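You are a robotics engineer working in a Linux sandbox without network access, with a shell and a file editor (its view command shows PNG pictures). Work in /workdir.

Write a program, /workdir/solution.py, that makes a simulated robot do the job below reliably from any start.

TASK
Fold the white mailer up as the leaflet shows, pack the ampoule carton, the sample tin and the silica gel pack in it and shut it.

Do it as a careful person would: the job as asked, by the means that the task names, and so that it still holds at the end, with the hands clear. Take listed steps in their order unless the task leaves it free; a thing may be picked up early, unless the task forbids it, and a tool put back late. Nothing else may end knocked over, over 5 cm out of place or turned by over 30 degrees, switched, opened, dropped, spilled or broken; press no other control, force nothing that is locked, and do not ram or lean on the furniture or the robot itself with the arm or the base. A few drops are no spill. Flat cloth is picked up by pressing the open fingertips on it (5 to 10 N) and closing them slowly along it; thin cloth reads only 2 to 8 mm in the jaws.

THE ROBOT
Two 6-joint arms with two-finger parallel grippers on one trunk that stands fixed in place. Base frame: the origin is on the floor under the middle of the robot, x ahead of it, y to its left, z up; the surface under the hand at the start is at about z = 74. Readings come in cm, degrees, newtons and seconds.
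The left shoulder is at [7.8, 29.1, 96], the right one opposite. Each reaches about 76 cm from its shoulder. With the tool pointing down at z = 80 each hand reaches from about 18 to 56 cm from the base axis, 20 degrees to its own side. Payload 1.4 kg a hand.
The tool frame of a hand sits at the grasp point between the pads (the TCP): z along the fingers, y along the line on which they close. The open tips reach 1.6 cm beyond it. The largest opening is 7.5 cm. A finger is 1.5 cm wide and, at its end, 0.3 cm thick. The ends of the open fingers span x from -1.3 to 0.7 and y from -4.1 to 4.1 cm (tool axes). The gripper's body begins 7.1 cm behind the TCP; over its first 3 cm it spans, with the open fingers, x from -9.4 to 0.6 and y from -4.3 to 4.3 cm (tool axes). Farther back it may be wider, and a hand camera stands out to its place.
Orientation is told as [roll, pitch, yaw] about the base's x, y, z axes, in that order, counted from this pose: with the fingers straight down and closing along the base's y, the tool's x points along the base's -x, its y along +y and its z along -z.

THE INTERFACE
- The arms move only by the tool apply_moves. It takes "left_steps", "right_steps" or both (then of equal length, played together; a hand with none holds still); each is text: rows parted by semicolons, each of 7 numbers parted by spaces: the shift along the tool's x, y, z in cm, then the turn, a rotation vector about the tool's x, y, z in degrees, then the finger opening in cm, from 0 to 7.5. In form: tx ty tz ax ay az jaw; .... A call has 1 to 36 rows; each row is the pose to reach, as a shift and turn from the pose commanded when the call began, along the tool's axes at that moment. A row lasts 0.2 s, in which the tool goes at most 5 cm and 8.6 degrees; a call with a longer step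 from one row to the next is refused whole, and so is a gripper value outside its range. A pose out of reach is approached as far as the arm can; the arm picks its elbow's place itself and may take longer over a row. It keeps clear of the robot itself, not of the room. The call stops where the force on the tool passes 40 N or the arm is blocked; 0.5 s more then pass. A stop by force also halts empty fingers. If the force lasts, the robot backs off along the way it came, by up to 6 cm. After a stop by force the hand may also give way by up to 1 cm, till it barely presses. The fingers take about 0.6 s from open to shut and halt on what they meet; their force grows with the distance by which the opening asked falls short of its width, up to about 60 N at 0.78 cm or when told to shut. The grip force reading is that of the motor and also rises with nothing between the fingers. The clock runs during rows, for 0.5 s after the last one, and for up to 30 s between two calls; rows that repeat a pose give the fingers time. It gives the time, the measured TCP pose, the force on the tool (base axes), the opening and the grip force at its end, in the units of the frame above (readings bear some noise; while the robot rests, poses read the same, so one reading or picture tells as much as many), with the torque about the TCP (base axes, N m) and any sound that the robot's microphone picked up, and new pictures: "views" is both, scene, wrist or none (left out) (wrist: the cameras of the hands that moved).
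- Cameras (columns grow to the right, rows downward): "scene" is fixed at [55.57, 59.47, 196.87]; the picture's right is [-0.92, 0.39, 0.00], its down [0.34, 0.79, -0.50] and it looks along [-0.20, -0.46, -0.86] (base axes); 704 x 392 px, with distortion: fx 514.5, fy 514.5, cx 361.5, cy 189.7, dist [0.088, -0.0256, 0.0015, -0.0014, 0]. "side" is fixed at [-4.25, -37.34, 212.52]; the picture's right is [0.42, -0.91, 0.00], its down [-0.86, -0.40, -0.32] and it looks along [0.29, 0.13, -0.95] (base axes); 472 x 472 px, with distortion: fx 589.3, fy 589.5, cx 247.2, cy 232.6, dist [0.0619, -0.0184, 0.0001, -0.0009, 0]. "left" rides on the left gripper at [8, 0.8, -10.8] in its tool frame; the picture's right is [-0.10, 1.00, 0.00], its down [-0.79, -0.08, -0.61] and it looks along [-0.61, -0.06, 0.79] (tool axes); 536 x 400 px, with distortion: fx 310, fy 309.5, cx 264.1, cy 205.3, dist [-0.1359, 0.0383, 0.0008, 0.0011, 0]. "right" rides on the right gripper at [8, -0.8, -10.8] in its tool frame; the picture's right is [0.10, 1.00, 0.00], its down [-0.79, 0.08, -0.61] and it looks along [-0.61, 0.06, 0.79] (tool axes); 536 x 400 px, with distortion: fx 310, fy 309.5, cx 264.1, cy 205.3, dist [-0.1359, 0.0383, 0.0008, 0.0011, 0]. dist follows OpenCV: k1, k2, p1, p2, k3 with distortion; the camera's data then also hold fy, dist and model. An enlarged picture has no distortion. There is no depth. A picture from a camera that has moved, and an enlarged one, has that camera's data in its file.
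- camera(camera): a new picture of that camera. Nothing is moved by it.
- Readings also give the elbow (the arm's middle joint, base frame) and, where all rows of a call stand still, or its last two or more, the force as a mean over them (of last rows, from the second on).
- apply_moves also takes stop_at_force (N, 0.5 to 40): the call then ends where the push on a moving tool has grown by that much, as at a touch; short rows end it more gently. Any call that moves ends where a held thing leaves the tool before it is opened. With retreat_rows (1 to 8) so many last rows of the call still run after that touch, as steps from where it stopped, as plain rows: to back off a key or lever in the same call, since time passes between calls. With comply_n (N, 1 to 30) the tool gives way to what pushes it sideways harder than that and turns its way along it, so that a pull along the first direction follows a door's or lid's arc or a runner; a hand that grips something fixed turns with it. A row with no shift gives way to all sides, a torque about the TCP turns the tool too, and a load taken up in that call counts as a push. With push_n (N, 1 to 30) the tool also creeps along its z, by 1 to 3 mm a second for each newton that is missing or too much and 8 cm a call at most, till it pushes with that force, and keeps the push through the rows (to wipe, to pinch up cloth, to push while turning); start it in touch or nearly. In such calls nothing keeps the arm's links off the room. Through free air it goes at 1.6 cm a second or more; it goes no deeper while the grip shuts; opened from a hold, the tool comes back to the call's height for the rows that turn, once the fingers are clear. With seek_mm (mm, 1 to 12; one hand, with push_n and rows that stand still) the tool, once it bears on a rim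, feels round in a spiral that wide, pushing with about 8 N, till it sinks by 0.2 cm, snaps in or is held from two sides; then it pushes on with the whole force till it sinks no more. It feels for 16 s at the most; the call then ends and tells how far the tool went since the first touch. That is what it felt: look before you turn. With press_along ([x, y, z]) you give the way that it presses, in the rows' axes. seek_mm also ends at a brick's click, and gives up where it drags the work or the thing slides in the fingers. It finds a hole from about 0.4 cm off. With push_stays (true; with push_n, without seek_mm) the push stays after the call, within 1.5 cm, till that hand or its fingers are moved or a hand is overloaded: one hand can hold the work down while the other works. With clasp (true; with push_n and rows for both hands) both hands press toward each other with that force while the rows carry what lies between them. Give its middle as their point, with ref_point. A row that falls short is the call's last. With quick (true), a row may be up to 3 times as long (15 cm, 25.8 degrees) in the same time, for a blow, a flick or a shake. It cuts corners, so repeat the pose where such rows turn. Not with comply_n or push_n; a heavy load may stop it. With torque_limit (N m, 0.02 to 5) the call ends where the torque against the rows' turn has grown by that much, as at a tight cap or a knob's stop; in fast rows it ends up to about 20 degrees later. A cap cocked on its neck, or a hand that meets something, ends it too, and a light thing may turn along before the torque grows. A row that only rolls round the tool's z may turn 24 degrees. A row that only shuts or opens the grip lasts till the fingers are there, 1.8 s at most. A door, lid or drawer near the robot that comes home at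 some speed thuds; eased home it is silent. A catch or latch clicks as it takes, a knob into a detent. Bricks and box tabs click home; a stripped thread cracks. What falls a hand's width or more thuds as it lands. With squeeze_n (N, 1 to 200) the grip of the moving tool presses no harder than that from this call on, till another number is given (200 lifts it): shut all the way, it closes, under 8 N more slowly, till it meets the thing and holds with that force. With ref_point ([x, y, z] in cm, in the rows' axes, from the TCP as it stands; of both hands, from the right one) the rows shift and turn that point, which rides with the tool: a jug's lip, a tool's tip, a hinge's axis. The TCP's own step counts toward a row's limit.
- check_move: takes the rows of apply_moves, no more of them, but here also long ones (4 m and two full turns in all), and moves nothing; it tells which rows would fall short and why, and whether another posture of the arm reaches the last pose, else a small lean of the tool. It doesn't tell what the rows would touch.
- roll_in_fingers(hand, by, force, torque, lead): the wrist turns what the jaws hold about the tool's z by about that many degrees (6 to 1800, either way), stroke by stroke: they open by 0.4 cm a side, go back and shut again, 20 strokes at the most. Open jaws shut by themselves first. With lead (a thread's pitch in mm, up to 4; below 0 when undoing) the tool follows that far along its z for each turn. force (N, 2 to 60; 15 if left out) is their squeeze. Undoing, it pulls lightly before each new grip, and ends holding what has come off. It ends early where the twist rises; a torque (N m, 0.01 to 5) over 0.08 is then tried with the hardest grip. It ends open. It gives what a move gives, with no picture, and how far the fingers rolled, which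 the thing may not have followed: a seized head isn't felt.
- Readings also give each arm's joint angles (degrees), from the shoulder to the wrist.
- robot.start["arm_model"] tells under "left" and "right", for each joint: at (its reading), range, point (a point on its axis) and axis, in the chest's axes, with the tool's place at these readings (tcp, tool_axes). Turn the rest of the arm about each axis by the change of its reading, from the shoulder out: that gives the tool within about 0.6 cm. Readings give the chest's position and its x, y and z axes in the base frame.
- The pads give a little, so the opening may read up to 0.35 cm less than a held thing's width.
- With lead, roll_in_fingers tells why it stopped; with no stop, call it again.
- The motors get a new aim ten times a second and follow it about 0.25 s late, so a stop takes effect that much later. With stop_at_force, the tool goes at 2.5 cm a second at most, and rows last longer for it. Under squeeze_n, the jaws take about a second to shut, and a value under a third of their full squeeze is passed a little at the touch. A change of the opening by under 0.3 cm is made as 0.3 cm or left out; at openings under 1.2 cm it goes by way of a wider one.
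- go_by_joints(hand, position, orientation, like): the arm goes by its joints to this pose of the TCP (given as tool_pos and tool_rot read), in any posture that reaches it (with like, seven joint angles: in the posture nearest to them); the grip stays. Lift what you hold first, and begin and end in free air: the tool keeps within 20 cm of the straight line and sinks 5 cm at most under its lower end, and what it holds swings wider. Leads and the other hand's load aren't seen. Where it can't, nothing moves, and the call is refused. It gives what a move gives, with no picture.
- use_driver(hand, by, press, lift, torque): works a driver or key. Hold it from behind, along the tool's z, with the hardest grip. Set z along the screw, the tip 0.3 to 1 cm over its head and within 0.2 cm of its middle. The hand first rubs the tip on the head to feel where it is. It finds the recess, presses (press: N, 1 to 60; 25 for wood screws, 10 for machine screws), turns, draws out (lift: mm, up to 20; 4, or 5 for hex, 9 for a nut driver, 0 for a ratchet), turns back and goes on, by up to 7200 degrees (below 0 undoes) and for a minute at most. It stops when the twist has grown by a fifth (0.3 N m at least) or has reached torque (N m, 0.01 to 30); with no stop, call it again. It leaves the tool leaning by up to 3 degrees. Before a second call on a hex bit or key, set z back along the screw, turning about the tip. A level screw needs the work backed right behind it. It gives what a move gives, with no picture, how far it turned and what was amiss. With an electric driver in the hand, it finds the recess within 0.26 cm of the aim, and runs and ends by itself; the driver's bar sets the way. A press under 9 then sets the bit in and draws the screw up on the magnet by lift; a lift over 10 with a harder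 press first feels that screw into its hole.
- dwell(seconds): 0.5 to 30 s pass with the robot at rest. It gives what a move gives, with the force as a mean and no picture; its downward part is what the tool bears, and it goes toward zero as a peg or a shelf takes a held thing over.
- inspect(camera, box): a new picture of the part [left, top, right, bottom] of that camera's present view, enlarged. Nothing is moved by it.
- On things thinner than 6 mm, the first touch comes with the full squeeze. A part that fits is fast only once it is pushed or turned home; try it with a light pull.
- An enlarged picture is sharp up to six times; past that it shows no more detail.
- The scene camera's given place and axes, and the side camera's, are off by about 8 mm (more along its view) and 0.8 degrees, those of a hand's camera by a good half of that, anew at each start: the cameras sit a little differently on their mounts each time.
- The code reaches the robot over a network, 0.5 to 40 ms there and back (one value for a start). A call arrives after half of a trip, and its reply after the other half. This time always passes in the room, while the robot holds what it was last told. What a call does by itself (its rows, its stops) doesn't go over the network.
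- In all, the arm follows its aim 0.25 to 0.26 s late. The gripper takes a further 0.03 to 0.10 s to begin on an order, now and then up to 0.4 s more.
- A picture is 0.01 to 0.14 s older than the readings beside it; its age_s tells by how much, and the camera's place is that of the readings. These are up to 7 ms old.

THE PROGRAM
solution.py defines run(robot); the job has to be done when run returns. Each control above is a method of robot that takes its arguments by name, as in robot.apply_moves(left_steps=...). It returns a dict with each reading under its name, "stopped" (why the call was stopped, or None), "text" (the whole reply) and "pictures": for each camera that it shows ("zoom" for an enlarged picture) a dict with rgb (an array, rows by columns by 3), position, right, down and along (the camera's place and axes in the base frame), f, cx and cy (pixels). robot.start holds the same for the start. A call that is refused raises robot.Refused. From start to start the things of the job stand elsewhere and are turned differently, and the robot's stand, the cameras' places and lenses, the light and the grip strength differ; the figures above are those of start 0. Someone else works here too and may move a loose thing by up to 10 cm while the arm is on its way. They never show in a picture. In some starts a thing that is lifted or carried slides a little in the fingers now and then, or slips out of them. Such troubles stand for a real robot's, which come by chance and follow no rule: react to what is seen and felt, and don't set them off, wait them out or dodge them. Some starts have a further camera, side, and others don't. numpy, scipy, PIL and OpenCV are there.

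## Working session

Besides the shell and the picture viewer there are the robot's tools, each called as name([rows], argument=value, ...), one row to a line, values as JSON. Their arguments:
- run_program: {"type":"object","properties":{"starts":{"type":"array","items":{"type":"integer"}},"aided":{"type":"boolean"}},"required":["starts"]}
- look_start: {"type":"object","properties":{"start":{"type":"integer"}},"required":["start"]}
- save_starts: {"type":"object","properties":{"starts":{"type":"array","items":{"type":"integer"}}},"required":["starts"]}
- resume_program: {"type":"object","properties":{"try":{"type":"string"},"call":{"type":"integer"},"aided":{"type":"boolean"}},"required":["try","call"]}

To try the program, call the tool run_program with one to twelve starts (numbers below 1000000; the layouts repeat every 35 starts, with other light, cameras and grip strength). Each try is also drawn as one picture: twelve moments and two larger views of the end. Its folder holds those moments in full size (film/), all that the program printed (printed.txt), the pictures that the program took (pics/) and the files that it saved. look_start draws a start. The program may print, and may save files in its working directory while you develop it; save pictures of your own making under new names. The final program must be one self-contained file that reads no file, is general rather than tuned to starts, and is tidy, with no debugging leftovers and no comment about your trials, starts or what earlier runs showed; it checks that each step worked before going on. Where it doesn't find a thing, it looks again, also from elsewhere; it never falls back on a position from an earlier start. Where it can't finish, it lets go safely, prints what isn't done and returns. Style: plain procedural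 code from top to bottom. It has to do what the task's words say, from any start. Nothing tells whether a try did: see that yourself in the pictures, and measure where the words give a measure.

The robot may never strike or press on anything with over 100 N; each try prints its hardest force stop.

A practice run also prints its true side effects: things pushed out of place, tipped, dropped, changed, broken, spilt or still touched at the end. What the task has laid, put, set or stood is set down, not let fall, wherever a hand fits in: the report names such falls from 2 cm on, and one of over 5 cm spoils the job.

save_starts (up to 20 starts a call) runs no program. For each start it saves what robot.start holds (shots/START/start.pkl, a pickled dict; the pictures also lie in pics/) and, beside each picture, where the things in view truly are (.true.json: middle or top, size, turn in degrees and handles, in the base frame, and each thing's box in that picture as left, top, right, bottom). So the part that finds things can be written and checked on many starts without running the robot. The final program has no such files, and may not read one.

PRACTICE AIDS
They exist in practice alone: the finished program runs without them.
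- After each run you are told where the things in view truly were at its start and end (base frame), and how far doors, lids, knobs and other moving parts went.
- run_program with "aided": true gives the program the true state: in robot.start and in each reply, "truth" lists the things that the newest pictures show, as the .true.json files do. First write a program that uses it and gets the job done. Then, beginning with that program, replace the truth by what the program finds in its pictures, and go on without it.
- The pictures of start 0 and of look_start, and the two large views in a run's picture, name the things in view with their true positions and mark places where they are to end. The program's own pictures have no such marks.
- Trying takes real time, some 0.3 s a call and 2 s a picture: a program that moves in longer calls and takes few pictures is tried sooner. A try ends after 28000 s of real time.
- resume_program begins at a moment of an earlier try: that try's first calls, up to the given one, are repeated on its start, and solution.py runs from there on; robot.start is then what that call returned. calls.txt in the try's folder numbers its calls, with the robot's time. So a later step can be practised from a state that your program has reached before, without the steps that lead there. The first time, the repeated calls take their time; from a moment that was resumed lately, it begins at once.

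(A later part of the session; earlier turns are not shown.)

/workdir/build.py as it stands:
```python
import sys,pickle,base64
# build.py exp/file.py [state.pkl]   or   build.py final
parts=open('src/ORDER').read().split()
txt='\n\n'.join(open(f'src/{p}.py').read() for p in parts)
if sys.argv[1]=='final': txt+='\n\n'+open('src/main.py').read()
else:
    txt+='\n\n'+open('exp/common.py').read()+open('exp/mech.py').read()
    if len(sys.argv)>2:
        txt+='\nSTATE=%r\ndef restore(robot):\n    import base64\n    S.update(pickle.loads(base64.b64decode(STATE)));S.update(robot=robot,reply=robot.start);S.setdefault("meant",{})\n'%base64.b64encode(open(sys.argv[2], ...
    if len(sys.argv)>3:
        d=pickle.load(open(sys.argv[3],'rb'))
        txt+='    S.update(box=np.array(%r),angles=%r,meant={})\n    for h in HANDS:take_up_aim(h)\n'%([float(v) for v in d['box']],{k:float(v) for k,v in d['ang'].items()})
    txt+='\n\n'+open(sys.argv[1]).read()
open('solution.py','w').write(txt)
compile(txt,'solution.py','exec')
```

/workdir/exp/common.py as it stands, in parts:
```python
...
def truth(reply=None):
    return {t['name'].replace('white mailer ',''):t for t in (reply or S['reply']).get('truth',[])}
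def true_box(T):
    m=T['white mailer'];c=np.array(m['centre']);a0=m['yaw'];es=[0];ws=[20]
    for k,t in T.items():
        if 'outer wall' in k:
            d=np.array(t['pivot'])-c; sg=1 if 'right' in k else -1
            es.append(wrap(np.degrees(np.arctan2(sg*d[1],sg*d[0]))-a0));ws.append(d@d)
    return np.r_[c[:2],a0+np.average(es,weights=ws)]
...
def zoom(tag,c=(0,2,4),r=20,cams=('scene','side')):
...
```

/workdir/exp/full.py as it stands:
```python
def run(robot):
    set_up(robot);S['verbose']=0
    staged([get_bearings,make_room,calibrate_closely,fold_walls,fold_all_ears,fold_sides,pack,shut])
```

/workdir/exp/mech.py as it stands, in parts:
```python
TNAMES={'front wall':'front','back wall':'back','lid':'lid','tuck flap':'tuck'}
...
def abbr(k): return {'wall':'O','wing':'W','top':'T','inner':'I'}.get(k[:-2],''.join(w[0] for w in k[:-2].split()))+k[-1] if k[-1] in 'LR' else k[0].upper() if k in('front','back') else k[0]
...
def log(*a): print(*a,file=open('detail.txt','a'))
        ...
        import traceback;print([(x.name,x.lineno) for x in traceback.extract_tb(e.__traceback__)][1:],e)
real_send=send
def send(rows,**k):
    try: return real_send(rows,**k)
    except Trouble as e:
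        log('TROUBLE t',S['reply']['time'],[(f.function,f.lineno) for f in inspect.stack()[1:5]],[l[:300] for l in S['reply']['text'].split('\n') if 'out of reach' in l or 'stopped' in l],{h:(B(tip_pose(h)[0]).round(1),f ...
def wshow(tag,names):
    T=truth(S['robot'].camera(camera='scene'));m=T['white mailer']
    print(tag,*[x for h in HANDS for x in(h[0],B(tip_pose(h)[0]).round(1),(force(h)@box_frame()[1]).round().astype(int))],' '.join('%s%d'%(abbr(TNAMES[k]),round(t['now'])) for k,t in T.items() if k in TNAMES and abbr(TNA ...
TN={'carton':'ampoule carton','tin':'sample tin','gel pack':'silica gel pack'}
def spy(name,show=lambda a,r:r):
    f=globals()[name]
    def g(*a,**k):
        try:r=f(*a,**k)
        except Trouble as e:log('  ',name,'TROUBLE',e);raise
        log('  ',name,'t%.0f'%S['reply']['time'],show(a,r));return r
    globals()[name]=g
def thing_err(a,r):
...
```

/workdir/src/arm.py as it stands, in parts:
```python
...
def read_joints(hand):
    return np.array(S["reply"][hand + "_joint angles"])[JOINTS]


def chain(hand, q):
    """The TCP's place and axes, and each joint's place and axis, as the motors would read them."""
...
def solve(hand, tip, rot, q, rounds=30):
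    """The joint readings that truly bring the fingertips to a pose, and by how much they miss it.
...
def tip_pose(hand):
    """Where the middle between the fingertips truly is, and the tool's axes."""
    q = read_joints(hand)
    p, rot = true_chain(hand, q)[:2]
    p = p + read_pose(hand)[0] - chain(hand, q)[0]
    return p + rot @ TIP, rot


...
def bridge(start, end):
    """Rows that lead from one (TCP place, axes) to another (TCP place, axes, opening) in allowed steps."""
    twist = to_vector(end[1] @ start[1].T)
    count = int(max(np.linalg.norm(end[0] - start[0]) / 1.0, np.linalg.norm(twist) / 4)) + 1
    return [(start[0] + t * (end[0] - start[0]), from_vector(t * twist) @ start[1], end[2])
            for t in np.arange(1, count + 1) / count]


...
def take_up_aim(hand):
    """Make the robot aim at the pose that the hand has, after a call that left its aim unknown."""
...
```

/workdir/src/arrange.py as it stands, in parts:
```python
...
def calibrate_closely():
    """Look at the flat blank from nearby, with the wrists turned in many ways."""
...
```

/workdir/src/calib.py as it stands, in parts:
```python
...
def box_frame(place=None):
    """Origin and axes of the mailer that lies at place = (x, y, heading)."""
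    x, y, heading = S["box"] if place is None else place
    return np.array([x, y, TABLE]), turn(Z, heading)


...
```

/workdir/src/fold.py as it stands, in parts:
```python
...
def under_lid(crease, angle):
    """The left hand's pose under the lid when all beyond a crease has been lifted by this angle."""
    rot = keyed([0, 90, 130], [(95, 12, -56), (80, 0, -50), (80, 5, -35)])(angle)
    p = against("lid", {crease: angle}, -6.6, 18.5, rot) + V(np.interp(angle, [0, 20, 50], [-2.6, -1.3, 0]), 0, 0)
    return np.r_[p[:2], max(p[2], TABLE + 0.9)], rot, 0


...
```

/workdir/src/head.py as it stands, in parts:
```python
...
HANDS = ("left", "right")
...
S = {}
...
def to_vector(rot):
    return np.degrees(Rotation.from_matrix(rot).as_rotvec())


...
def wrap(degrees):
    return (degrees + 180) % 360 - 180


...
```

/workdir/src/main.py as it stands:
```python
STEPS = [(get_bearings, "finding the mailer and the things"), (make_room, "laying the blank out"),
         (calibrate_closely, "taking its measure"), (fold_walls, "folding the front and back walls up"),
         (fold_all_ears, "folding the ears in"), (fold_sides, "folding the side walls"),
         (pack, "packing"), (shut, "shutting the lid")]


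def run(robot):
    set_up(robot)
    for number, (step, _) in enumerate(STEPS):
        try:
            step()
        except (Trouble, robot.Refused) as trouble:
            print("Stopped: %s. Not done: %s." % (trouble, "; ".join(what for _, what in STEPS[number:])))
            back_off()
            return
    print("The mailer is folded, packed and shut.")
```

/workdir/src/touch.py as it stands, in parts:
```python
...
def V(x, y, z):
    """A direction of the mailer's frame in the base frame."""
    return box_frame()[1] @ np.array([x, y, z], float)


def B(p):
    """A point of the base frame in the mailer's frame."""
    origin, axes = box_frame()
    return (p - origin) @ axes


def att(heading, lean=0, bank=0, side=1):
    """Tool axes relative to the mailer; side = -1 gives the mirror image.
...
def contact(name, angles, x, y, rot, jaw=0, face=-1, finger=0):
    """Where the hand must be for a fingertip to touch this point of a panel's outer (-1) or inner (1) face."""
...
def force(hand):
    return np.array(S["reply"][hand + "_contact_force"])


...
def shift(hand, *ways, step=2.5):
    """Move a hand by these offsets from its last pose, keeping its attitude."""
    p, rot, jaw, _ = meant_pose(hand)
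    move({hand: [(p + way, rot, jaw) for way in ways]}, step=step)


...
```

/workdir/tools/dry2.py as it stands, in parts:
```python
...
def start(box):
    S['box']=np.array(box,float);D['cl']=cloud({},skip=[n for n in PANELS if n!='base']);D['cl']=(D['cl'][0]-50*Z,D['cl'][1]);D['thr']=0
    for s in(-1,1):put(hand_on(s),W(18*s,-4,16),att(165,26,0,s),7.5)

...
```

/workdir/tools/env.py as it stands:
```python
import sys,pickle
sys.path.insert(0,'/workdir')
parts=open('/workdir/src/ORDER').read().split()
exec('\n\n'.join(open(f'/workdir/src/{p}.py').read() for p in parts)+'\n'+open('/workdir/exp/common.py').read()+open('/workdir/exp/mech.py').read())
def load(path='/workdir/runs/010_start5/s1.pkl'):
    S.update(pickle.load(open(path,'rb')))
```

```bash
cd /workdir; python3 - <<'E'
s=open('exp/mech.py').read()
a=s.index('real_send=send');b=s.index('def wshow')
s=s[:a]+'''real_send=send
def trace(tag=''):
    if 'box' not in S:return
    T=truth();m=T.get('white mailer')
    st=[(f.function,f.lineno) for f in inspect.stack()[2:8] if f.function not in('move','send','<lambda>','g','until','staged')]
    ang=' '.join('%s%d'%(abbr(TNAMES[k]),round(t['now'])) for k,t in sorted(T.items()) if k in TNAMES and abs(t['now'])>2.5)
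    e=true_box(T)+S.get('boxoff',0)-S['box'] if m else np.zeros(3);e[2]=wrap(e[2]);e[:2]=e[:2]@box_frame()[1][:2,:2]
    fmt=lambda v,d=1:','.join('%.*f'%(d,x) for x in v)
    print('%.0f'%S['reply']['time'],'/'.join('%s:%d'%x for x in st[:2]),*['%s(%s|%s|%.1f)'%(h[0].upper(),fmt(B(tip_pose(h)[0])),fmt(force(h)@box_frame()[1],0),S['reply'][h+'_width']) for h in HANDS],'d',fmt(e),'tilt%d'%m['tilt'] if m and m['tilt'] else '',ang,tag,file=open('trace.txt','a'))
def send(rows,**k):
    try: r=real_send(rows,**k);trace('' if r else 'TOUCH');return r
    except Trouble as e:
        trace('TROUBLE '+str(e)[:70])
        log('TROUBLE t',S['reply']['time'],[(f.function,f.lineno) for f in inspect.stack()[1:5]],[l[:300] for l in S['reply']['text'].split('\\n') if 'out of reach' in l or 'stopped' in l],{h:(B(tip_pose(h)[0]).round(1),force(h)) for h in HANDS});raise
'''+s[b:]
open('exp/mech.py','w').write(s)
E
cat > tools/tr.sh <<'E'
#!/bin/bash
# tr.sh RUN t0 t1
awk -v a=$2 -v b=$3 '$1>=a && $1<=b' /workdir/runs/$1/trace.txt
E
chmod +x tools/tr.sh; python3 build.py exp/full.py
```

```text
(no output)
```

run_program(starts=[105,107], aided=true)

```text
start 105: the program ran to its end; ended at 896 s after 568 calls; force stops 3, the hardest at 44 N; side effects: none; picture: runs/103_start105/film.png
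truly, at the start (base frame, cm): white mailer middle [37.6, 0.4, 74.1], turned -152.0 degrees; ampoule carton middle [34.7, 27.9, 74.8], turned -133.0 degrees; white mailer inside top [37.8, 0.0, 74.3], turned -152.0 degrees; sample tin middle [55.9, 26.4, 74.8], turned 60.0 degrees; silica gel pack middle [29.2, -33.9, 74.8], turned 155.0 degrees; white mailer right back ear middle [31.5, -13.0, 74.1], turned to 0.0 degrees (shut 90.0, open 0.0); white mailer right outer wall middle [26.5, -5.5, 74.1], turned to -0.0 degrees (shut 90.0, open 0.0); white mailer back wall middle [41.9, -7.7, 74.1], turned to -0.0 degrees (shut 90.0, open 0.0); white mailer right wall top middle [23.3, -7.1, 74.1], turned to -0.0 degrees (shut 90.0, open 0.0); white mailer right lid wing middle [36.7, -20.7, 74.1], turned to 0.0 degrees (shut 90.0, open 0.0); white mailer right inner wall middle [20.2, -8.8, 74.1], turned to -0.0 degrees (shut 90.0, open 0.0); white mailer lid middle [46.1, -15.7, 74.1], turned to -0.0 degrees (shut 90.0, open 0.0); white mailer right front ear middle [23.2, 3.0, 74.1], turned to -0.0 degrees (shut 90.0, open 0.0); white mailer front wall middle [33.4, 8.5, 74.1], turned to 0.0 degrees (shut 90.0, open 0.0); white mailer left front ear middle [43.7, 13.8, 74.1], turned to -0.0 degrees (shut 90.0, open 0.0); white mailer left back ear middle [52.1, -2.2, 74.1], turned to 0.0 degrees (shut 90.0, open 0.0)
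truly, at the end (base frame, cm): white mailer middle [28.0, 0.9, 74.1], turned -115.0 degrees; ampoule carton middle [27.1, 0.3, 75.1], turned 157.0 degrees; white mailer inside top [28.3, 0.7, 74.3], turned -115.0 degrees; silica gel pack middle [25.6, -3.7, 75.1], turned 156.0 degrees; white mailer right lid wing middle [24.2, -6.4, 81.9], turned to 90.8 degrees (shut 90.0, open 0.0); white mailer left wall top middle [31.8, 9.1, 80.7], turned to 82.8 degrees (shut 90.0, open 0.0); white mailer right wall top middle [24.1, -7.3, 80.7], turned to 79.9 degrees (shut 90.0, open 0.0); white mailer left lid wing middle [30.9, 8.0, 81.9], turned to 102.8 degrees (shut 90.0, open 0.0); white mailer right back ear middle [27.1, -8.6, 77.2], turned to 89.5 degrees (shut 90.0, open 0.0); white mailer left outer wall middle [31.9, 9.4, 77.4], turned to 89.6 degrees (shut 90.0, open 0.0); white mailer right outer wall middle [24.0, -7.6, 77.4], turned to 89.7 degrees (shut 90.0, open 0.0); white mailer left inner wall middle [31.6, 8.7, 77.5], turned to 96.5 degrees (shut 90.0, open 0.0); white mailer right inner wall middle [24.3, -6.9, 77.6], turned to 99.3 degrees (shut 90.0, open 0.0); white mailer left back ear middle [34.7, 7.7, 77.2], turned to 89.5 degrees (shut 90.0, open 0.0); white mailer left front ear middle [28.8, 10.4, 77.2], turned to 89.5 degrees (shut 90.0, open 0.0); white mailer right front ear middle [21.2, -5.9, 77.2], turned to 89.5 degrees (shut 90.0, open 0.0)
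truly, parts that move: white mailer right back ear turns from 90 (shut) to 0 (open) degrees: 0 at the start, -75.6 to 149.4 on the way, 89.5 at the end; white mailer right outer wall turns from 90 (shut) to 0 (open) degrees: -0 at the start, -0 to 91.7 on the way, 89.7 at the end; white mailer back wall turns from 90 (shut) to 0 (open) degrees: -0 at the start, -0.4 to 160.6 on the way, 90.9 at the end; white mailer right wall top turns from 90 (shut) to 0 (open) degrees: -0 at the start, -0 to 97.8 on the way, 79.9 at the end; white mailer right lid wing turns from 90 (shut) to 0 (open) degrees: 0 at the start, 0 to 172 on the way, 90.8 at the end; white mailer right inner wall turns from 90 (shut) to 0 (open) degrees: -0 at the start, -0 to 110 on the way, 99.3 at the end; white mailer lid turns from 90 (shut) to 0 (open) degrees: -0 at the start, -71.8 to 89.2 on the way, 55.1 at the end; white mailer right front ear turns from 90 (shut) to 0 (open) degrees: -0 at the start, -75.5 to 155.1 on the way, 89.5 at the end
folding the left ears in: stopped in row 8 (left hand): the force on the tool passed its limit at 40 N (the readings are from after the stop); the commanded pose is now the measured one
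While drawing back: stopped in row 4 (left hand): the force on the tool passed its limit at 40 N (the readings are from after the stop); the commanded pose is now the measured one
37 raise_side/fold_side t589 [  39.8    0.  -102.6] 439/559 OR91 feR90(true 96) 
52 shut_lid/shut t857 [ 34.4  -1.  -95.7] 140/259 t123 t123(true 16) l-1(true 9) 
53 shut_lid/shut t867 [  34.2   -1.1 -107.6] 148/224  ERR [0.2 0.1 1.4] t123(true 6) l-1(true 13) WL135(true 103) 
shutting the lid: stopped in row 9 (right hand): the force on the tool passed its limit at 44 N (the readings are from after the stop); the commanded pose is now the measured one
54 shut t894 [  27.1    0.5 -115. ] 311/522 l93 WL135(true 103) 
DONE locked 10 t 894.1

start 107: the program ran to its end; ended at 281 s after 184 calls; force stops 3, the hardest at 40 N; side effects: sp box left inner is still touched; sp box flap is still touched; picture: runs/103_start107/film.png
truly, at the start (base frame, cm): white mailer middle [41.6, -16.5, 74.1], turned -97.0 degrees; ampoule carton middle [41.0, 29.3, 74.8], turned 174.0 degrees; white mailer inside top [42.0, -16.5, 74.3], turned -97.0 degrees; sample tin middle [33.6, 12.2, 74.8], turned 120.0 degrees; silica gel pack middle [49.9, -41.7, 74.8], turned 112.0 degrees; white mailer left front ear middle [34.1, -3.8, 74.1], turned to -0.0 degrees (shut 90.0, open 0.0); white mailer front wall middle [32.5, -15.3, 74.1], turned to 0.0 degrees (shut 90.0, open 0.0); white mailer right front ear middle [31.2, -26.9, 74.1], turned to -0.0 degrees (shut 90.0, open 0.0); white mailer left inner wall middle [44.0, 3.1, 74.1], turned to 0.0 degrees (shut 90.0, open 0.0); white mailer left wall top middle [43.6, -0.4, 74.1], turned to 0.0 degrees (shut 90.0, open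 0.0); white mailer right outer wall middle [40.0, -29.0, 74.1], turned to -0.0 degrees (shut 90.0, open 0.0); white mailer left outer wall middle [43.1, -3.9, 74.1], turned to -0.0 degrees (shut 90.0, open 0.0); white mailer right wall top middle [39.6, -32.5, 74.1], turned to 0.0 degrees (shut 90.0, open 0.0); white mailer right inner wall middle [39.2, -36.0, 74.1], turned to 0.0 degrees (shut 90.0, open 0.0); white mailer back wall middle [50.7, -17.6, 74.1], turned to -0.0 degrees (shut 90.0, open 0.0); white mailer right back ear middle [49.1, -29.1, 74.1], turned to 0.0 degrees (shut 90.0, open 0.0)
truly, at the end (base frame, cm): white mailer middle [28.7, -1.6, 74.1], turned -31.0 degrees; ampoule carton middle [41.0, 29.3, 74.8], turned 174.0 degrees; white mailer inside top [28.9, -1.3, 74.3], turned -31.0 degrees; sample tin middle [32.3, 32.4, 74.8], turned 160.0 degrees; silica gel pack middle [49.9, -41.7, 74.8], turned 112.0 degrees; white mailer tuck flap middle [34.3, 7.6, 94.1], turned to 0.2 degrees (shut 90.0, open 0.0); white mailer lid middle [32.8, 5.1, 86.0], turned to -20.1 degrees (shut 90.0, open 0.0); white mailer left lid wing middle [23.4, 9.5, 86.5], turned to 28.0 degrees (shut 90.0, open 0.0); white mailer right front ear middle [34.1, -15.2, 75.1], turned to 0.1 degrees (shut 90.0, open 0.0); white mailer right lid wing middle [41.9, -0.4, 86.1], turned to 0.1 degrees (shut 90.0, open 0.0); white mailer back wall middle [31.8, 3.4, 77.4], turned to 90.0 degrees (shut 90.0, open 0.0); white mailer left back ear middle [22.0, 9.7, 77.3], turned to -7.0 degrees (shut 90.0, open 0.0); white mailer right wall top middle [42.6, -10.0, 74.2], turned to -0.0 degrees (shut 90.0, open 0.0); white mailer right inner wall middle [45.6, -11.8, 74.2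], turned to -0.0 degrees (shut 90.0, open 0.0); white mailer right outer wall middle [39.5, -8.1, 74.2], turned to 0.0 degrees (shut 90.0, open 0.0); white mailer front wall middle [24.1, -9.3, 75.1], turned to 17.3 degrees (shut 90.0, open 0.0)
truly, parts that move: white mailer left front ear turns from 90 (shut) to 0 (open) degrees: -0 at the start, -0 to 0.1 on the way, 0 at the end; white mailer front wall turns from 90 (shut) to 0 (open) degrees: 0 at the start, 0 to 51.9 on the way, 17.3 at the end; white mailer right front ear turns from 90 (shut) to 0 (open) degrees: -0 at the start, -0 to 0.1 on the way, 0.1 at the end; white mailer left inner wall turns from 90 (shut) to 0 (open) degrees: 0 at the start, 0 to 0.1 on the way, 0.1 at the end; white mailer left wall top turns from 90 (shut) to 0 (open) degrees: 0 at the start, -0.1 to 0.3 on the way, 0 at the end; white mailer right outer wall turns from 90 (shut) to 0 (open) degrees: -0 at the start, -0 to 2.2 on the way, 0 at the end; white mailer left outer wall turns from 90 (shut) to 0 (open) degrees: -0 at the start, -0 to 2.1 on the way, 0 at the end; white mailer right wall top turns from 90 (shut) to 0 (open) degrees: 0 at the start, 0 to 0 on the way, -0 at the end
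folding the back wall: stopped in row 17 (left hand): the force on the tool passed its limit at 40 N (the readings are from after the stop); the commanded pose is now the measured one
While drawing back: the right hand fell short of its pose
While drawing back: the right hand fell short of its pose
While drawing back: stopped in row 2 (left hand): the force on the tool passed its limit at 40 N (the readings are from after the stop); the commanded pose is now the measured one
While drawing back: stopped in row 4 (left hand): the force on the tool passed its limit at 40 N (the readings are from after the stop); the commanded pose is now the measured one
14 fold_walls t275 [ 39.3  -3.9 -89.7] 686/768 B0 l0 beL0 beR0 ERR [ 11.2  -1.7 -58.1] l0(true -20) B0(true 90) beL0(true -7) FAILED
[('fold_walls', 1967), ('until', 1959), ('take_stock', 691), ('survey', 2055), ('survey', 983)] the mailer is not where it was and cannot be made out
```

```bash
cd /workdir; tools/tr.sh 103_start107 205 280; echo; grep -n "" runs/103_start107/detail.txt | cut -c1-230 | tail -12
```

```text
208 crease_front:1503/fold_walls:1966 L(-9.1,18.4,0.9|1,1,-0|0.0) R(0.5,-8.9,0.2|0,-1,16|4.2) d 0.9,0.4,-3.9 tilt11 F11 WL28 
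210 shift:633/crease_front:1504 L(-20.1,18.5,6.5|-0,0,-2|0.0) R(0.5,-8.9,0.2|1,-1,17|4.2) d 0.9,0.4,-3.9 tilt11 F11 WL28 
212 shift:633/let_up:668 L(-20.1,18.5,6.5|0,-0,-0|0.0) R(0.4,-9.2,6.2|0,0,-1|4.2) d 0.9,0.5,-3.9  F17 WL28 
214 swing:346/park:680 L(-20.1,18.6,6.5|1,-1,-0|0.0) R(18.2,-3.8,15.8|1,0,-1|7.5) d 0.9,0.5,-3.9  WL28 
218 swing:346/park:680 L(-18.0,-4.0,15.8|1,1,-1|7.5) R(18.2,-3.8,15.9|0,0,-0|7.5) d 0.9,0.5,-3.9  F17 
221 swing:346/hold:655 L(-18.4,-5.8,15.8|0,1,1|7.5) R(3.1,-3.0,8.3|1,-2,-0|0.0) d 0.1,-0.0,0.1  F17 
223 hold:660/fold_back:1510 L(-18.4,-5.8,15.8|0,2,0|7.5) R(2.9,-3.0,1.5|0,-1,1|0.0) d 0.1,-0.0,0.1  F17 
224 hold:661/fold_back:1510 L(-18.4,-5.8,15.8|1,1,1|7.5) R(3.1,-3.0,0.4|-2,-2,8|0.0) d 0.1,-0.0,0.1  F17 
225 press:647/hold:662 L(-18.4,-5.8,15.8|1,1,0|7.5) R(3.1,-3.1,0.3|-2,-2,17|0.0) d 0.1,-0.0,0.1  F17 
226 press:647/hold:662 L(-18.4,-5.8,15.8|0,1,-0|7.5) R(2.9,-3.3,0.2|-0,-1,20|0.0) d 0.1,-0.0,0.1  F17 
230 swing:346/slip_under_wing:1493 L(-19.2,18.5,5.7|0,-1,1|0.0) R(3.0,-3.3,0.2|1,-1,20|0.0) d 0.1,-0.0,0.1  F17 WL28 
233 slip_under_wing:1494/fold_back:1511 L(-11.2,18.5,0.8|-1,-3,1|0.0) R(3.0,-3.3,0.2|-1,-0,19|0.0) d 0.1,-0.0,-0.0  F17 WL32 
237 fold_back:1512/fold_walls:1967 L(-7.6,17.3,6.4|-2,7,-3|0.0) R(3.0,-3.1,0.3|1,0,18|0.0) d 0.4,0.4,-3.6 tilt1 B22 F17 WL54 l7 
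240 fold_back:1513/fold_walls:1967 L(-7.1,2.8,11.8|-3,4,1|0.0) R(3.1,-3.1,0.2|1,1,18|0.0) d 0.7,0.6,-5.7  B111 F17 WL30 l6 
244 fold_back:1518/fold_walls:1967 L(-2.5,7.0,4.6|-2,-3,1|0.0) R(3.2,-3.2,0.3|1,-1,17|0.0) d 0.6,0.3,-4.3  B107 F17 WL29 
246 fold_back:1519/fold_walls:1967 L(-3.4,4.3,3.4|3,10,5|0.0) R(3.2,-3.4,0.2|0,-4,20|0.0) d 0.3,-0.2,-1.5  B119 F17 WL28 l-8 
248 fold_back:1522/fold_walls:1967 L(-3.2,4.3,2.7|-2,8,16|0.0) R(3.2,-3.4,0.2|1,-4,20|0.0) d 0.3,-0.2,-1.2  B122 F17 WL28 l-15 
249 fold_back:1522/fold_walls:1967 L(-3.3,3.6,2.1|1,11,20|0.0) R(3.2,-3.4,0.2|-0,-4,21|0.0) d 0.3,-0.2,-1.2  B136 F17 beL-3 WL28 l-40 beR-3 
250 fold_back:1522/fold_walls:1967 L(-3.3,3.4,1.7|0,12,25|0.0) R(3.2,-3.4,0.2|0,-3,21|0.0) d 0.3,-0.2,-1.2  B142 F17 beL-13 WL28 l-49 beR-13 
252 fold_back:1522/fold_walls:1967 L(-3.3,3.4,1.1|-0,12,25|0.0) R(3.2,-3.4,0.2|1,-5,21|0.0) d 0.3,-0.2,-1.2  B143 F17 beL-19 WL28 l-52 beR-19 
253 fold_back:1522/fold_walls:1967 L(-2.9,4.2,0.6|-9,-1,30|0.0) R(3.2,-3.4,0.2|0,-3,21|0.0) d 0.3,-0.2,-1.2  B144 F17 beL-20 WL28 l-52 beR-20 
258 fold_back:1523/fold_walls:1967 L(-3.4,7.7,1.7|-14,-26,-3|0.0) R(3.3,-3.2,0.5|-0,0,2|0.0) d 0.2,-0.5,1.1  B98 F17 beL-7 WL28 l-23 beR-7 TROUBLE stopped in row 17 (left hand): the force on the tool passed its limit 
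259 set_jaw:638/back_off:715 L(-3.2,7.9,2.7|2,2,-1|0.0) R(3.7,-3.0,0.8|1,-1,7|1.5) d 0.2,-0.6,1.1  B98 F17 beL-7 WL28 l-23 beR-7 
262 shift:633/back_off:716 L(-3.2,7.9,2.7|1,3,-1|0.0) R(2.0,-7.9,6.8|1,1,-0|1.5) d 0.1,-1.0,1.6  B95 F17 beL-7 WL28 l-23 beR-7 TROUBLE the right hand fell short of its pose
264 shift:633/back_off:716 L(-3.2,7.8,2.7|0,1,-0|0.0) R(2.1,-7.9,6.8|-0,0,-1|1.5) d 0.1,-1.0,1.6  B95 F17 beL-7 WL28 l-23 beR-7 TROUBLE the right hand fell short of its pose
265 shift:633/back_off:716 L(-3.2,7.8,2.7|1,1,0|0.0) R(7.3,-7.9,6.7|-2,2,-1|1.5) d 0.1,-1.1,1.6  B95 F17 beL-7 WL28 l-23 beR-7 
267 set_jaw:638/back_off:715 L(-3.3,7.8,1.9|1,2,0|1.5) R(7.3,-7.9,6.7|-0,0,0|1.5) d 0.1,-1.2,1.6  B96 F17 beL-7 WL28 l-26 beR-7 TROUBLE stopped in row 2 (left hand): the force on the tool passed its limit a
269 shift:633/back_off:716 L(-3.2,8.1,1.7|1,2,-0|1.5) R(7.3,-7.9,6.7|0,-0,0|1.5) d 0.1,-1.2,1.6  B102 F17 beL-7 WL28 l-34 beR-7 TROUBLE stopped in row 4 (left hand): the force on the tool passed its limit a
270 shift:633/back_off:716 L(-8.4,7.7,1.9|1,3,-1|1.5) R(7.3,-7.9,6.7|-1,-0,1|1.5) d -0.1,-1.4,2.8  B90 F17 beL-7 WL28 l-23 beR-7 
273 swing:346/park:680 L(-8.4,7.6,1.8|1,4,-1|1.5) R(18.1,-4.0,15.9|0,1,-1|7.5) d -0.1,-1.8,4.4  B88 beL-7 WL28 l-23 
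275 swing:346/park:680 L(-18.1,-4.3,16.3|0,1,1|7.5) R(18.0,-4.0,15.9|0,-1,-1|7.5) d -1.7,-11.2,58.1  B90 F17 beL-7 WL28 l-20 

25:8 fold_walls t182 [ 38.7  -3.3 -85.7] 861/929 WL28  [0.05 0.06 0.08] {} 0
26:9 hold/crease_front t185 [ 38.7  -3.2 -85.7] 702/761   [0.05 0.06 0.08] {} 0
27:10 hold/crease_front t190 [ 38.7  -3.2 -85.7] 591/641   [0.05 0.06 0.08] {} 0
28:11 fold_walls t218 [ 39.3  -4.  -89.7] 850/919 F16  [0.05 0.06 0.07] {'F': 17} 0
29:12 hold/fold_back t221 [ 39.3  -4.  -89.7] 755/836   [0.05 0.06 0.08] {'F': 17} 0
30:13 hold/fold_back t226 [ 39.3  -3.9 -89.7] 686/768   [0.05 0.06 0.08] {'F': 17} 0
31:TROUBLE t 257.8 [('move', 320), ('fold_back', 1523), ('until', 1954), ('fold_walls', 1967)] ['stopped in row 17 (left hand): the force on the tool passed its limit at 40 N (the readings are from after the stop); the commanded p
32:TROUBLE t 262.2 [('move', 320), ('shift', 633), ('back_off', 716), ('until', 1958)] [] {'left': (array([-3.2,  7.9,  2.7]), array([ 3. , -1. , -0.6])), 'right': (array([ 2. , -7.9,  6.8]), array([ 0.9, -0.5, -0.1]))}
33:TROUBLE t 263.8 [('move', 320), ('shift', 633), ('back_off', 716), ('until', 1958)] [] {'left': (array([-3.2,  7.8,  2.7]), array([ 1.5, -0.4, -0.3])), 'right': (array([ 2.1, -7.9,  6.8]), array([ 0.2,  0.3, -0.6]))}
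34:TROUBLE t 266.6 [('move', 320), ('set_jaw', 638), ('back_off', 715), ('until', 1958)] ['stopped in row 2 (left hand): the force on the tool passed its limit at 40 N (the readings are from after the stop); the commanded pose is 
35:TROUBLE t 268.6 [('move', 320), ('shift', 633), ('back_off', 716), ('until', 1958)] ['stopped in row 4 (left hand): the force on the tool passed its limit at 40 N (the readings are from after the stop); the commanded pose is no
36:14 fold_walls t275 [ 39.3  -3.9 -89.7] 686/768 B0 l0 beL0 beR0 ERR [ 11.2  -1.7 -58.1] l0(true -20) B0(true 90) beL0(true -7) FAILED [0.05 0.06 0.08] {'l': -20, 'WL': 28, 'B': 90, 'beL': -7, 'F': 17} 0
```

View /workdir/runs/103_start107/film.png

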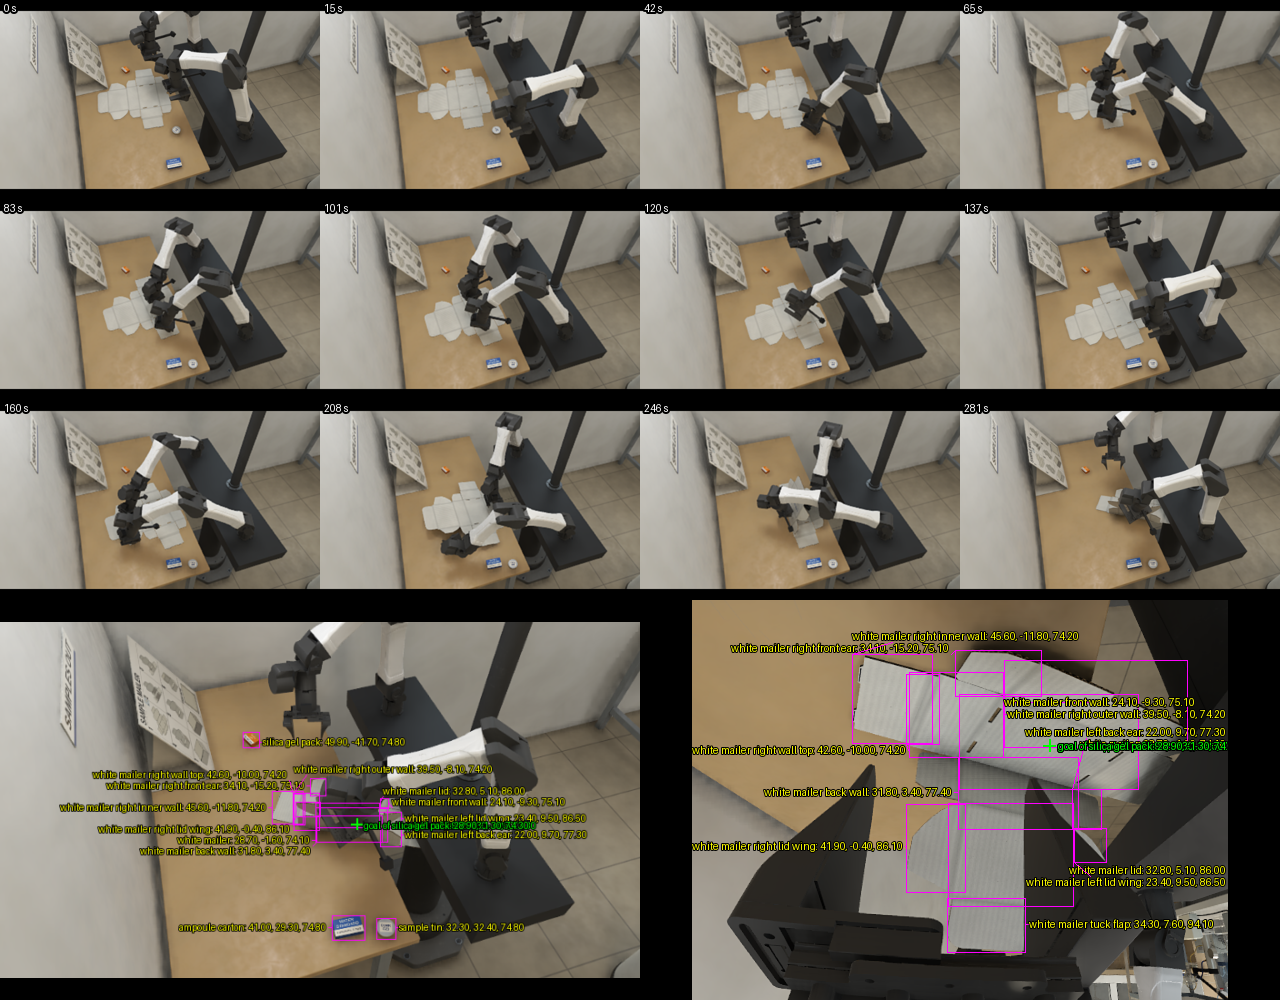

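```bash
cd /workdir; grep fold_back runs/103_start105/trace.txt | sed -n 8,20p; grep -n "fold_walls" runs/103_start105/detail.txt | cut -c1-150; head -c 600 runs/103_start107/calls.txt; echo; awk '$0 ~ / 24[0-6]\./' runs/103_start107/calls.txt | cut -c1-200
```

```text
257 fold_back:1522/fold_walls:1967 L(-3.6,3.4,2.6|1,11,15|0.0) R(3.3,-3.4,0.1|-1,-2,20|0.0) d 0.6,0.0,-2.7  B138 F17 beL-6 WL28 l-40 beR-6 
258 fold_back:1522/fold_walls:1967 L(-3.7,3.1,2.2|1,11,23|0.0) R(3.3,-3.4,0.1|-1,-1,19|0.0) d 0.6,0.0,-2.7  B144 F17 beL-19 WL28 l-49 beR-19 
259 fold_back:1522/fold_walls:1967 L(-3.7,2.8,1.8|0,13,25|0.0) R(3.3,-3.4,0.1|-1,-2,19|0.0) d 0.6,-0.1,-2.7  B149 F17 beL-34 WL28 l-56 beR-34 
260 fold_back:1522/fold_walls:1967 L(-3.7,2.6,1.2|1,8,24|0.0) R(3.3,-3.4,0.1|-1,-1,18|0.0) d 0.6,-0.1,-2.7  B160 F17 beL-72 WL28 l-71 beR-72 
261 fold_back:1522/fold_walls:1967 L(-3.7,2.5,1.0|-0,10,26|0.0) R(3.3,-3.4,0.1|-1,-2,20|0.0) d 0.6,-0.1,-2.7  B161 F17 beL-76 WL28 l-72 beR-76 
266 fold_back:1523/fold_walls:1967 L(-2.8,10.8,4.6|-1,-5,-1|0.0) R(3.3,-3.4,0.1|-1,-0,20|0.0) d 0.6,-0.1,-2.4  B103 F17 beL-39 WL27 l-32 beR-39 
268 shift:633/fold_back:1524 L(-17.6,11.7,3.9|-0,-0,-1|0.0) R(3.3,-3.4,0.1|-1,1,20|0.0) d 0.6,-0.1,-2.4  B86 F17 beL-39 WL27 beR-39 
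270 fold_back:1525/fold_walls:1967 L(-21.9,0.2,12.1|-0,2,0|0.0) R(3.3,-3.4,0.1|-1,-1,19|0.0) d 0.6,-0.1,-2.4  B86 F17 WL27 beR-39 
25:8 fold_walls t190 [ 38.5   0.  -87.7] 843/924 WL27  [0.05 0.06 0.08] {} 0
28:11 fold_walls t226 [ 39.2  -0.8 -92.1] 802/907 F16  [0.05 0.07 0.08] {'F': 17} 0
31:14 fold_walls t278 [ 39.1  -1.2 -94.4] 651/710 B86 l-31 beL-39 beR-39  [0.05 0.07 0.1 ] {'WL': 27, 'beR': -39} 0
34:17 fold_front/fold_walls t299 [ 40.1  -1.  -98.8] 290/335 F58  [0.06 0.08 0.11] {'F': 58, 'B': 84, 'beR': -39, 'l': -32} 0
35:18 fold_walls t320 [ 40.2  -1.  -99.6] 669/754 F88 feL-36 feR-36  [0.05 0.07 0.1 ] {'feL': -36, 'feR': -36, 'WL': 27, 'beR': -39} 0
36:saved fold_walls 320.1
1 2.5 s apply_moves
2 4.2 s apply_moves
3 4.2 s camera
4 5.7 s apply_moves
5 5.8 s camera
6 7.3 s apply_moves
7 7.3 s camera
8 9.3 s apply_moves
9 9.3 s camera
10 11.4 s apply_moves
11 11.4 s camera
12 14.7 s apply_moves
13 16.2 s apply_moves
14 16.2 s camera
15 17.7 s apply_moves
16 17.8 s camera
17 19.7 s apply_moves
18 19.7 s camera
19 21.9 s apply_moves
20 21.9 s camera
21 25.2 s apply_moves
22 36.2 s apply_moves
23 36.2 s camera
24 37.6 s apply_moves
25 39.2 s apply_moves
26 41.7 s apply_moves
27 45.7 s apply_moves
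28 48.5 s apply_moves
29 49.8 s apply_moves
30 52.0 s apply_moves
31 52.0 
160 240.0 s apply_moves
161 243.9 s apply_moves
162 246.1 s apply_moves
```

```bash
cd /workdir; grep fold_back runs/103_start105/trace.txt | sed -n 3,7p; cat > tmp/q1.py <<'E'
exec(open('/workdir/tools/env.py').read())
for run,box in (('103_start107',(39.3,-3.9,-89.7)),('103_start105',(39.2,-.8,-92.1))):
    load('runs/%s/calibrate_closely.pkl'%run);S['box']=np.array(box)
    print(S['error']['left'][:6],S['arm']['left']['limits'].T)
    q=np.array([20,60,80,40,90,0.])
    def at(angle, newtons, ahead=0, y=11.3, rot=att(5, 15, -32)):
        return contact("back", {"back": angle}, -4.5, y, rot), rot
    for p,r in [under_lid('back',a)[:2] for a in (0,45,90,110)]+[at(111,3,0,14.5,att(42,8,-36)),at(113,5),at(135,5),at(160,5),at(100,5),at(80,5)]:
        q,m=solve('left',p,r,q);print(B(p).round(1),q.round(),round(m,2))
E
python3 tmp/q1.py
```

```text
242 slip_under_wing:1494/fold_back:1511 L(-11.1,18.4,0.5|-1,4,-1|0.0) R(3.0,-3.3,0.1|-2,0,20|0.0) d 0.2,0.0,0.0  F17 WL29 
245 fold_back:1512/fold_walls:1967 L(-7.6,17.2,6.4|-3,7,-3|0.0) R(3.1,-3.2,0.2|-1,-1,21|0.0) d 0.5,0.3,-3.6 tilt3 B18 F17 WL53 l7 
249 fold_back:1513/fold_walls:1967 L(-7.2,2.6,11.7|-3,4,0|0.0) R(3.2,-3.2,0.1|-1,1,19|0.0) d 0.8,0.3,-4.2  B111 F17 WL28 l6 
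253 fold_back:1518/fold_walls:1967 L(-3.2,6.1,4.5|-2,-4,1|0.0) R(3.2,-3.2,0.1|-1,0,19|0.0) d 0.8,0.3,-4.2  B108 F17 WL28 
255 fold_back:1519/fold_walls:1967 L(-3.6,4.1,3.8|2,10,11|0.0) R(3.3,-3.4,0.1|-1,-1,20|0.0) d 0.7,0.0,-2.8  B125 F17 WL28 l-16 
[-0.41 -0.1  -0.29  3.2  -1.36  1.01] [[-148.  -88.    2.  -88.    2. -118.]
 [ 173.  118.  175.   88.  178.  118.]]
[-9.2 18.5  0.9] [10. 66. 75. -1. 44. 37.] 0.0
[-6.8 16.5  7.4] [13. 66. 54. 34. 42. 23.] 0.0
[-6.6  6.7 12.7] [17. 51. 68. 49. 42. 10.] 0.0
[-6.6  2.3 12.2] [21. 38. 88. 38. 50. 16.] 0.0
[-4.5  3.5  8.4] [ 27.  67.  40.  76.  55. -21.] 0.0
[-4.5  4.2  5.3] [ 31.  77.  23.  86.  60. -52.] 0.55
[-4.5  2.4  4.2] [ 32.  77.  27.  86.  60. -53.] 0.29
[-4.5  1.   2.3] [ 33.  79.  28.  86.  60. -53.] 0.07
[-4.5  5.5  5.5] [ 30.  78.  20.  86.  60. -52.] 0.71
[-4.5  7.4  5.4] [ 29.  81.  14.  86.  60. -52.] 0.96
[-0.11 -0.03 -0.12  3.24  0.19  0.46] [[-148.  -88.    2.  -88.    2. -118.]
 [ 173.  118.  175.   88.  178.  118.]]
[-9.2 18.5  0.9] [ 7. 68. 70.  6. 39. 32.] 0.0
[-6.8 16.5  7.4] [10. 70. 45. 44. 38. 17.] 0.0
[-6.6  6.7 12.7] [13. 54. 63. 59. 39.  2.] 0.0
[-6.6  2.3 12.2] [17. 39. 86. 44. 47.  8.] 0.0
[-4.5  3.5  8.4] [ 24.  66.  42.  79.  53. -27.] 0.0
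[-4.5  4.2  5.3] [ 28.  73.  31.  86.  60. -58.] 0.5
[-4.5  2.4  4.2] [ 29.  73.  34.  86.  60. -59.] 0.24
[-4.5  1.   2.3] [ 30.  75.  36.  86.  59. -59.] 0.0
[-4.5  5.5  5.5] [ 27.  74.  27.  86.  60. -58.] 0.66
[-4.5  7.4  5.4] [ 26.  77.  21.  86.  60. -57.] 0.89
```

```bash
cd /workdir; cat > exp/r1.py <<'E'
def run(robot):
    restore(robot);S['box']=np.array((39.3,-3.9,-89.7))
    print(robot.start['text'][:1200])
    zoom('a',(0,3,8),20)
    r=robot.dwell(seconds=2);S['reply']=r
    print(B(tip_pose('left')[0]),read_joints('left'),force('left'))
E
python3 build.py exp/r1.py runs/103_start107/calibrate_closely.pkl
```

```text
(no output)
```

resume_program(try="103_start107", call=161, aided=true)

```text
start 107: the program ran to its end; ended at 247 s after 5 calls; force stops 0; side effects: sp box is still touched; sp box lid is still touched; picture: runs/104_start107/film.png
truly, at the start (base frame, cm): white mailer middle [41.6, -16.5, 74.1], turned -97.0 degrees; ampoule carton middle [41.0, 29.3, 74.8], turned 174.0 degrees; white mailer inside top [42.0, -16.5, 74.3], turned -97.0 degrees; sample tin middle [33.6, 12.2, 74.8], turned 120.0 degrees; silica gel pack middle [49.9, -41.7, 74.8], turned 112.0 degrees; white mailer left front ear middle [34.1, -3.8, 74.1], turned to -0.0 degrees (shut 90.0, open 0.0); white mailer front wall middle [32.5, -15.3, 74.1], turned to 0.0 degrees (shut 90.0, open 0.0); white mailer right front ear middle [31.2, -26.9, 74.1], turned to -0.0 degrees (shut 90.0, open 0.0); white mailer left inner wall middle [44.0, 3.1, 74.1], turned to 0.0 degrees (shut 90.0, open 0.0); white mailer left wall top middle [43.6, -0.4, 74.1], turned to 0.0 degrees (shut 90.0, open 0.0); white mailer right outer wall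 middle [40.0, -29.0, 74.1], turned to -0.0 degrees (shut 90.0, open 0.0); white mailer left outer wall middle [43.1, -3.9, 74.1], turned to -0.0 degrees (shut 90.0, open 0.0); white mailer right wall top middle [39.6, -32.5, 74.1], turned to 0.0 degrees (shut 90.0, open 0.0); white mailer right inner wall middle [39.2, -36.0, 74.1], turned to 0.0 degrees (shut 90.0, open 0.0); white mailer back wall middle [50.7, -17.6, 74.1], turned to -0.0 degrees (shut 90.0, open 0.0); white mailer right back ear middle [49.1, -29.1, 74.1], turned to 0.0 degrees (shut 90.0, open 0.0)
truly, at the end (base frame, cm): white mailer middle [40.2, -3.9, 74.1], turned -94.0 degrees; ampoule carton middle [41.0, 29.3, 74.8], turned 174.0 degrees; white mailer inside top [40.6, -3.9, 74.3], turned -94.0 degrees; sample tin middle [32.3, 32.4, 74.8], turned 160.0 degrees; silica gel pack middle [49.9, -41.7, 74.8], turned 112.0 degrees; white mailer back wall middle [45.7, -4.3, 77.4], turned to 97.9 degrees (shut 90.0, open 0.0); white mailer front wall middle [31.3, -3.3, 75.1], turned to 17.0 degrees (shut 90.0, open 0.0); white mailer left back ear middle [46.5, 7.3, 77.2], turned to 0.1 degrees (shut 90.0, open 0.0); white mailer lid middle [44.3, -4.2, 86.3], turned to 1.1 degrees (shut 90.0, open 0.0); white mailer left lid wing middle [43.9, 6.2, 86.1], turned to 28.6 degrees (shut 90.0, open 0.0); white mailer right front ear middle [30.6, -14.9, 75.1], turned to 0.1 degrees (shut 90.0, open 0.0); white mailer right outer wall middle [39.4, -16.5, 74.2], turned to 0.0 degrees (shut 90.0, open 0.0); white mailer left outer wall middle [41.1, 8.7, 74.2], turned to 0.4 degrees (shut 90.0, open 0.0); white mailer right back ear middle [44.9, -15.9, 77.2], turned to 0.1 degrees (shut 90.0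, open 0.0); white mailer left wall top middle [41.3, 12.3, 74.2], turned to 0.0 degrees (shut 90.0, open 0.0); white mailer right wall top middle [39.1, -20.0, 74.2], turned to -0.0 degrees (shut 90.0, open 0.0)
truly, parts that move: white mailer left front ear turns from 90 (shut) to 0 (open) degrees: -0 at the start, -0 to 0.1 on the way, 0 at the end; white mailer front wall turns from 90 (shut) to 0 (open) degrees: 0 at the start, 0 to 51.9 on the way, 17 at the end; white mailer right front ear turns from 90 (shut) to 0 (open) degrees: -0 at the start, -0 to 0.1 on the way, 0.1 at the end; white mailer left inner wall turns from 90 (shut) to 0 (open) degrees: 0 at the start, 0 to 0.1 on the way, 0.1 at the end; white mailer left wall top turns from 90 (shut) to 0 (open) degrees: 0 at the start, -0.1 to 0.3 on the way, 0 at the end; white mailer right outer wall turns from 90 (shut) to 0 (open) degrees: -0 at the start, -0 to 2.2 on the way, 0 at the end; white mailer left outer wall turns from 90 (shut) to 0 (open) degrees: -0 at the start, -0 to 2.1 on the way, 0.4 at the end; white mailer right wall top turns from 90 (shut) to 0 (open) degrees: 0 at the start, 0 to 0 on the way, -0 at the end
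time: 243.9
left_tool_pos: [47.06, -0.88, 79.92]
left_tool_rot: [-18.3, -24.9, -78.6]
left_contact_force: [-2.9, 2.0, -0.1]
left_torque: [-0.34, -0.53, 0.02]
left_width: 0.0
left_finger_force: 40.9
left_joint angles: [30.9, 76.8, 0.0, 23.7, 77.2, 59.6, -51.2]
left_elbow: [29.79, 15.8, 101.99]
right_tool_pos: [35.57, -5.91, 75.48]
right_tool_rot: [-27.3, -21.2, 42.2]
right_contact_force: [-0.9, -0.7, 17.4]
right_torque: [-0.16, -0.09, -0.01]
right_width: 0.0
right_finger_force: 38.4
right_joint angles: [50.8, 38.2, 0.0, 113.9, 11.2, 120.1, 9.3]
right_elbow: [17.6, -15.8, 116.79]
left joints allow a turn about the tool's z of: [60.0, 0.0]
chest position: [-0.02, 0.02, 96.0]
chest axes: [[1.0, 0.0, 0.0002], [0.0, 1.0, 0.0], [-0.0002, 0.0, 1.0]]
[-2.42  7.01  4.5 ] [ 30.9  76.9  23.5  77.1  59.8 -51.3] [-4.3  2.2 -0.9]
```

```bash
cd /workdir; cat > exp/r1.py <<'E'
def run(robot):
    restore(robot);S['box']=np.array((39.3,-3.9,-89.7))
    for h in HANDS: take_up_aim(h)
    def chk(q):
        p,rot=chain('left',np.array(q,float))[:2];p0,r0=S['aim']['left']
        t=robot.check_move(left_steps=' '.join('%.3f'%v for v in (*(r0.T@(p-p0)),*to_vector(r0.T@rot),0)))['text']
        print(q,t[:260].replace('\n',' '))
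    chk([31,77,23,86,60,-52]);chk([31,77,23,82,60,-52]);chk([31,77,23,78,60,-52])
    shift('left',V(0,1,6))
    for h in HANDS: take_up_aim(h)
    for q in ([20,50,40,86,60,-52],[20,50,40,86,90,0]):
        p,rot=chain('left',np.array(q,float))[:2]
        send({'left':bridge(S['aim']['left'],(p,rot,0))+[(p,rot,0)]*3});print(q,read_joints('left'),force('left'))
E
python3 build.py exp/r1.py runs/103_start107/calibrate_closely.pkl
```

```text
(no output)
```

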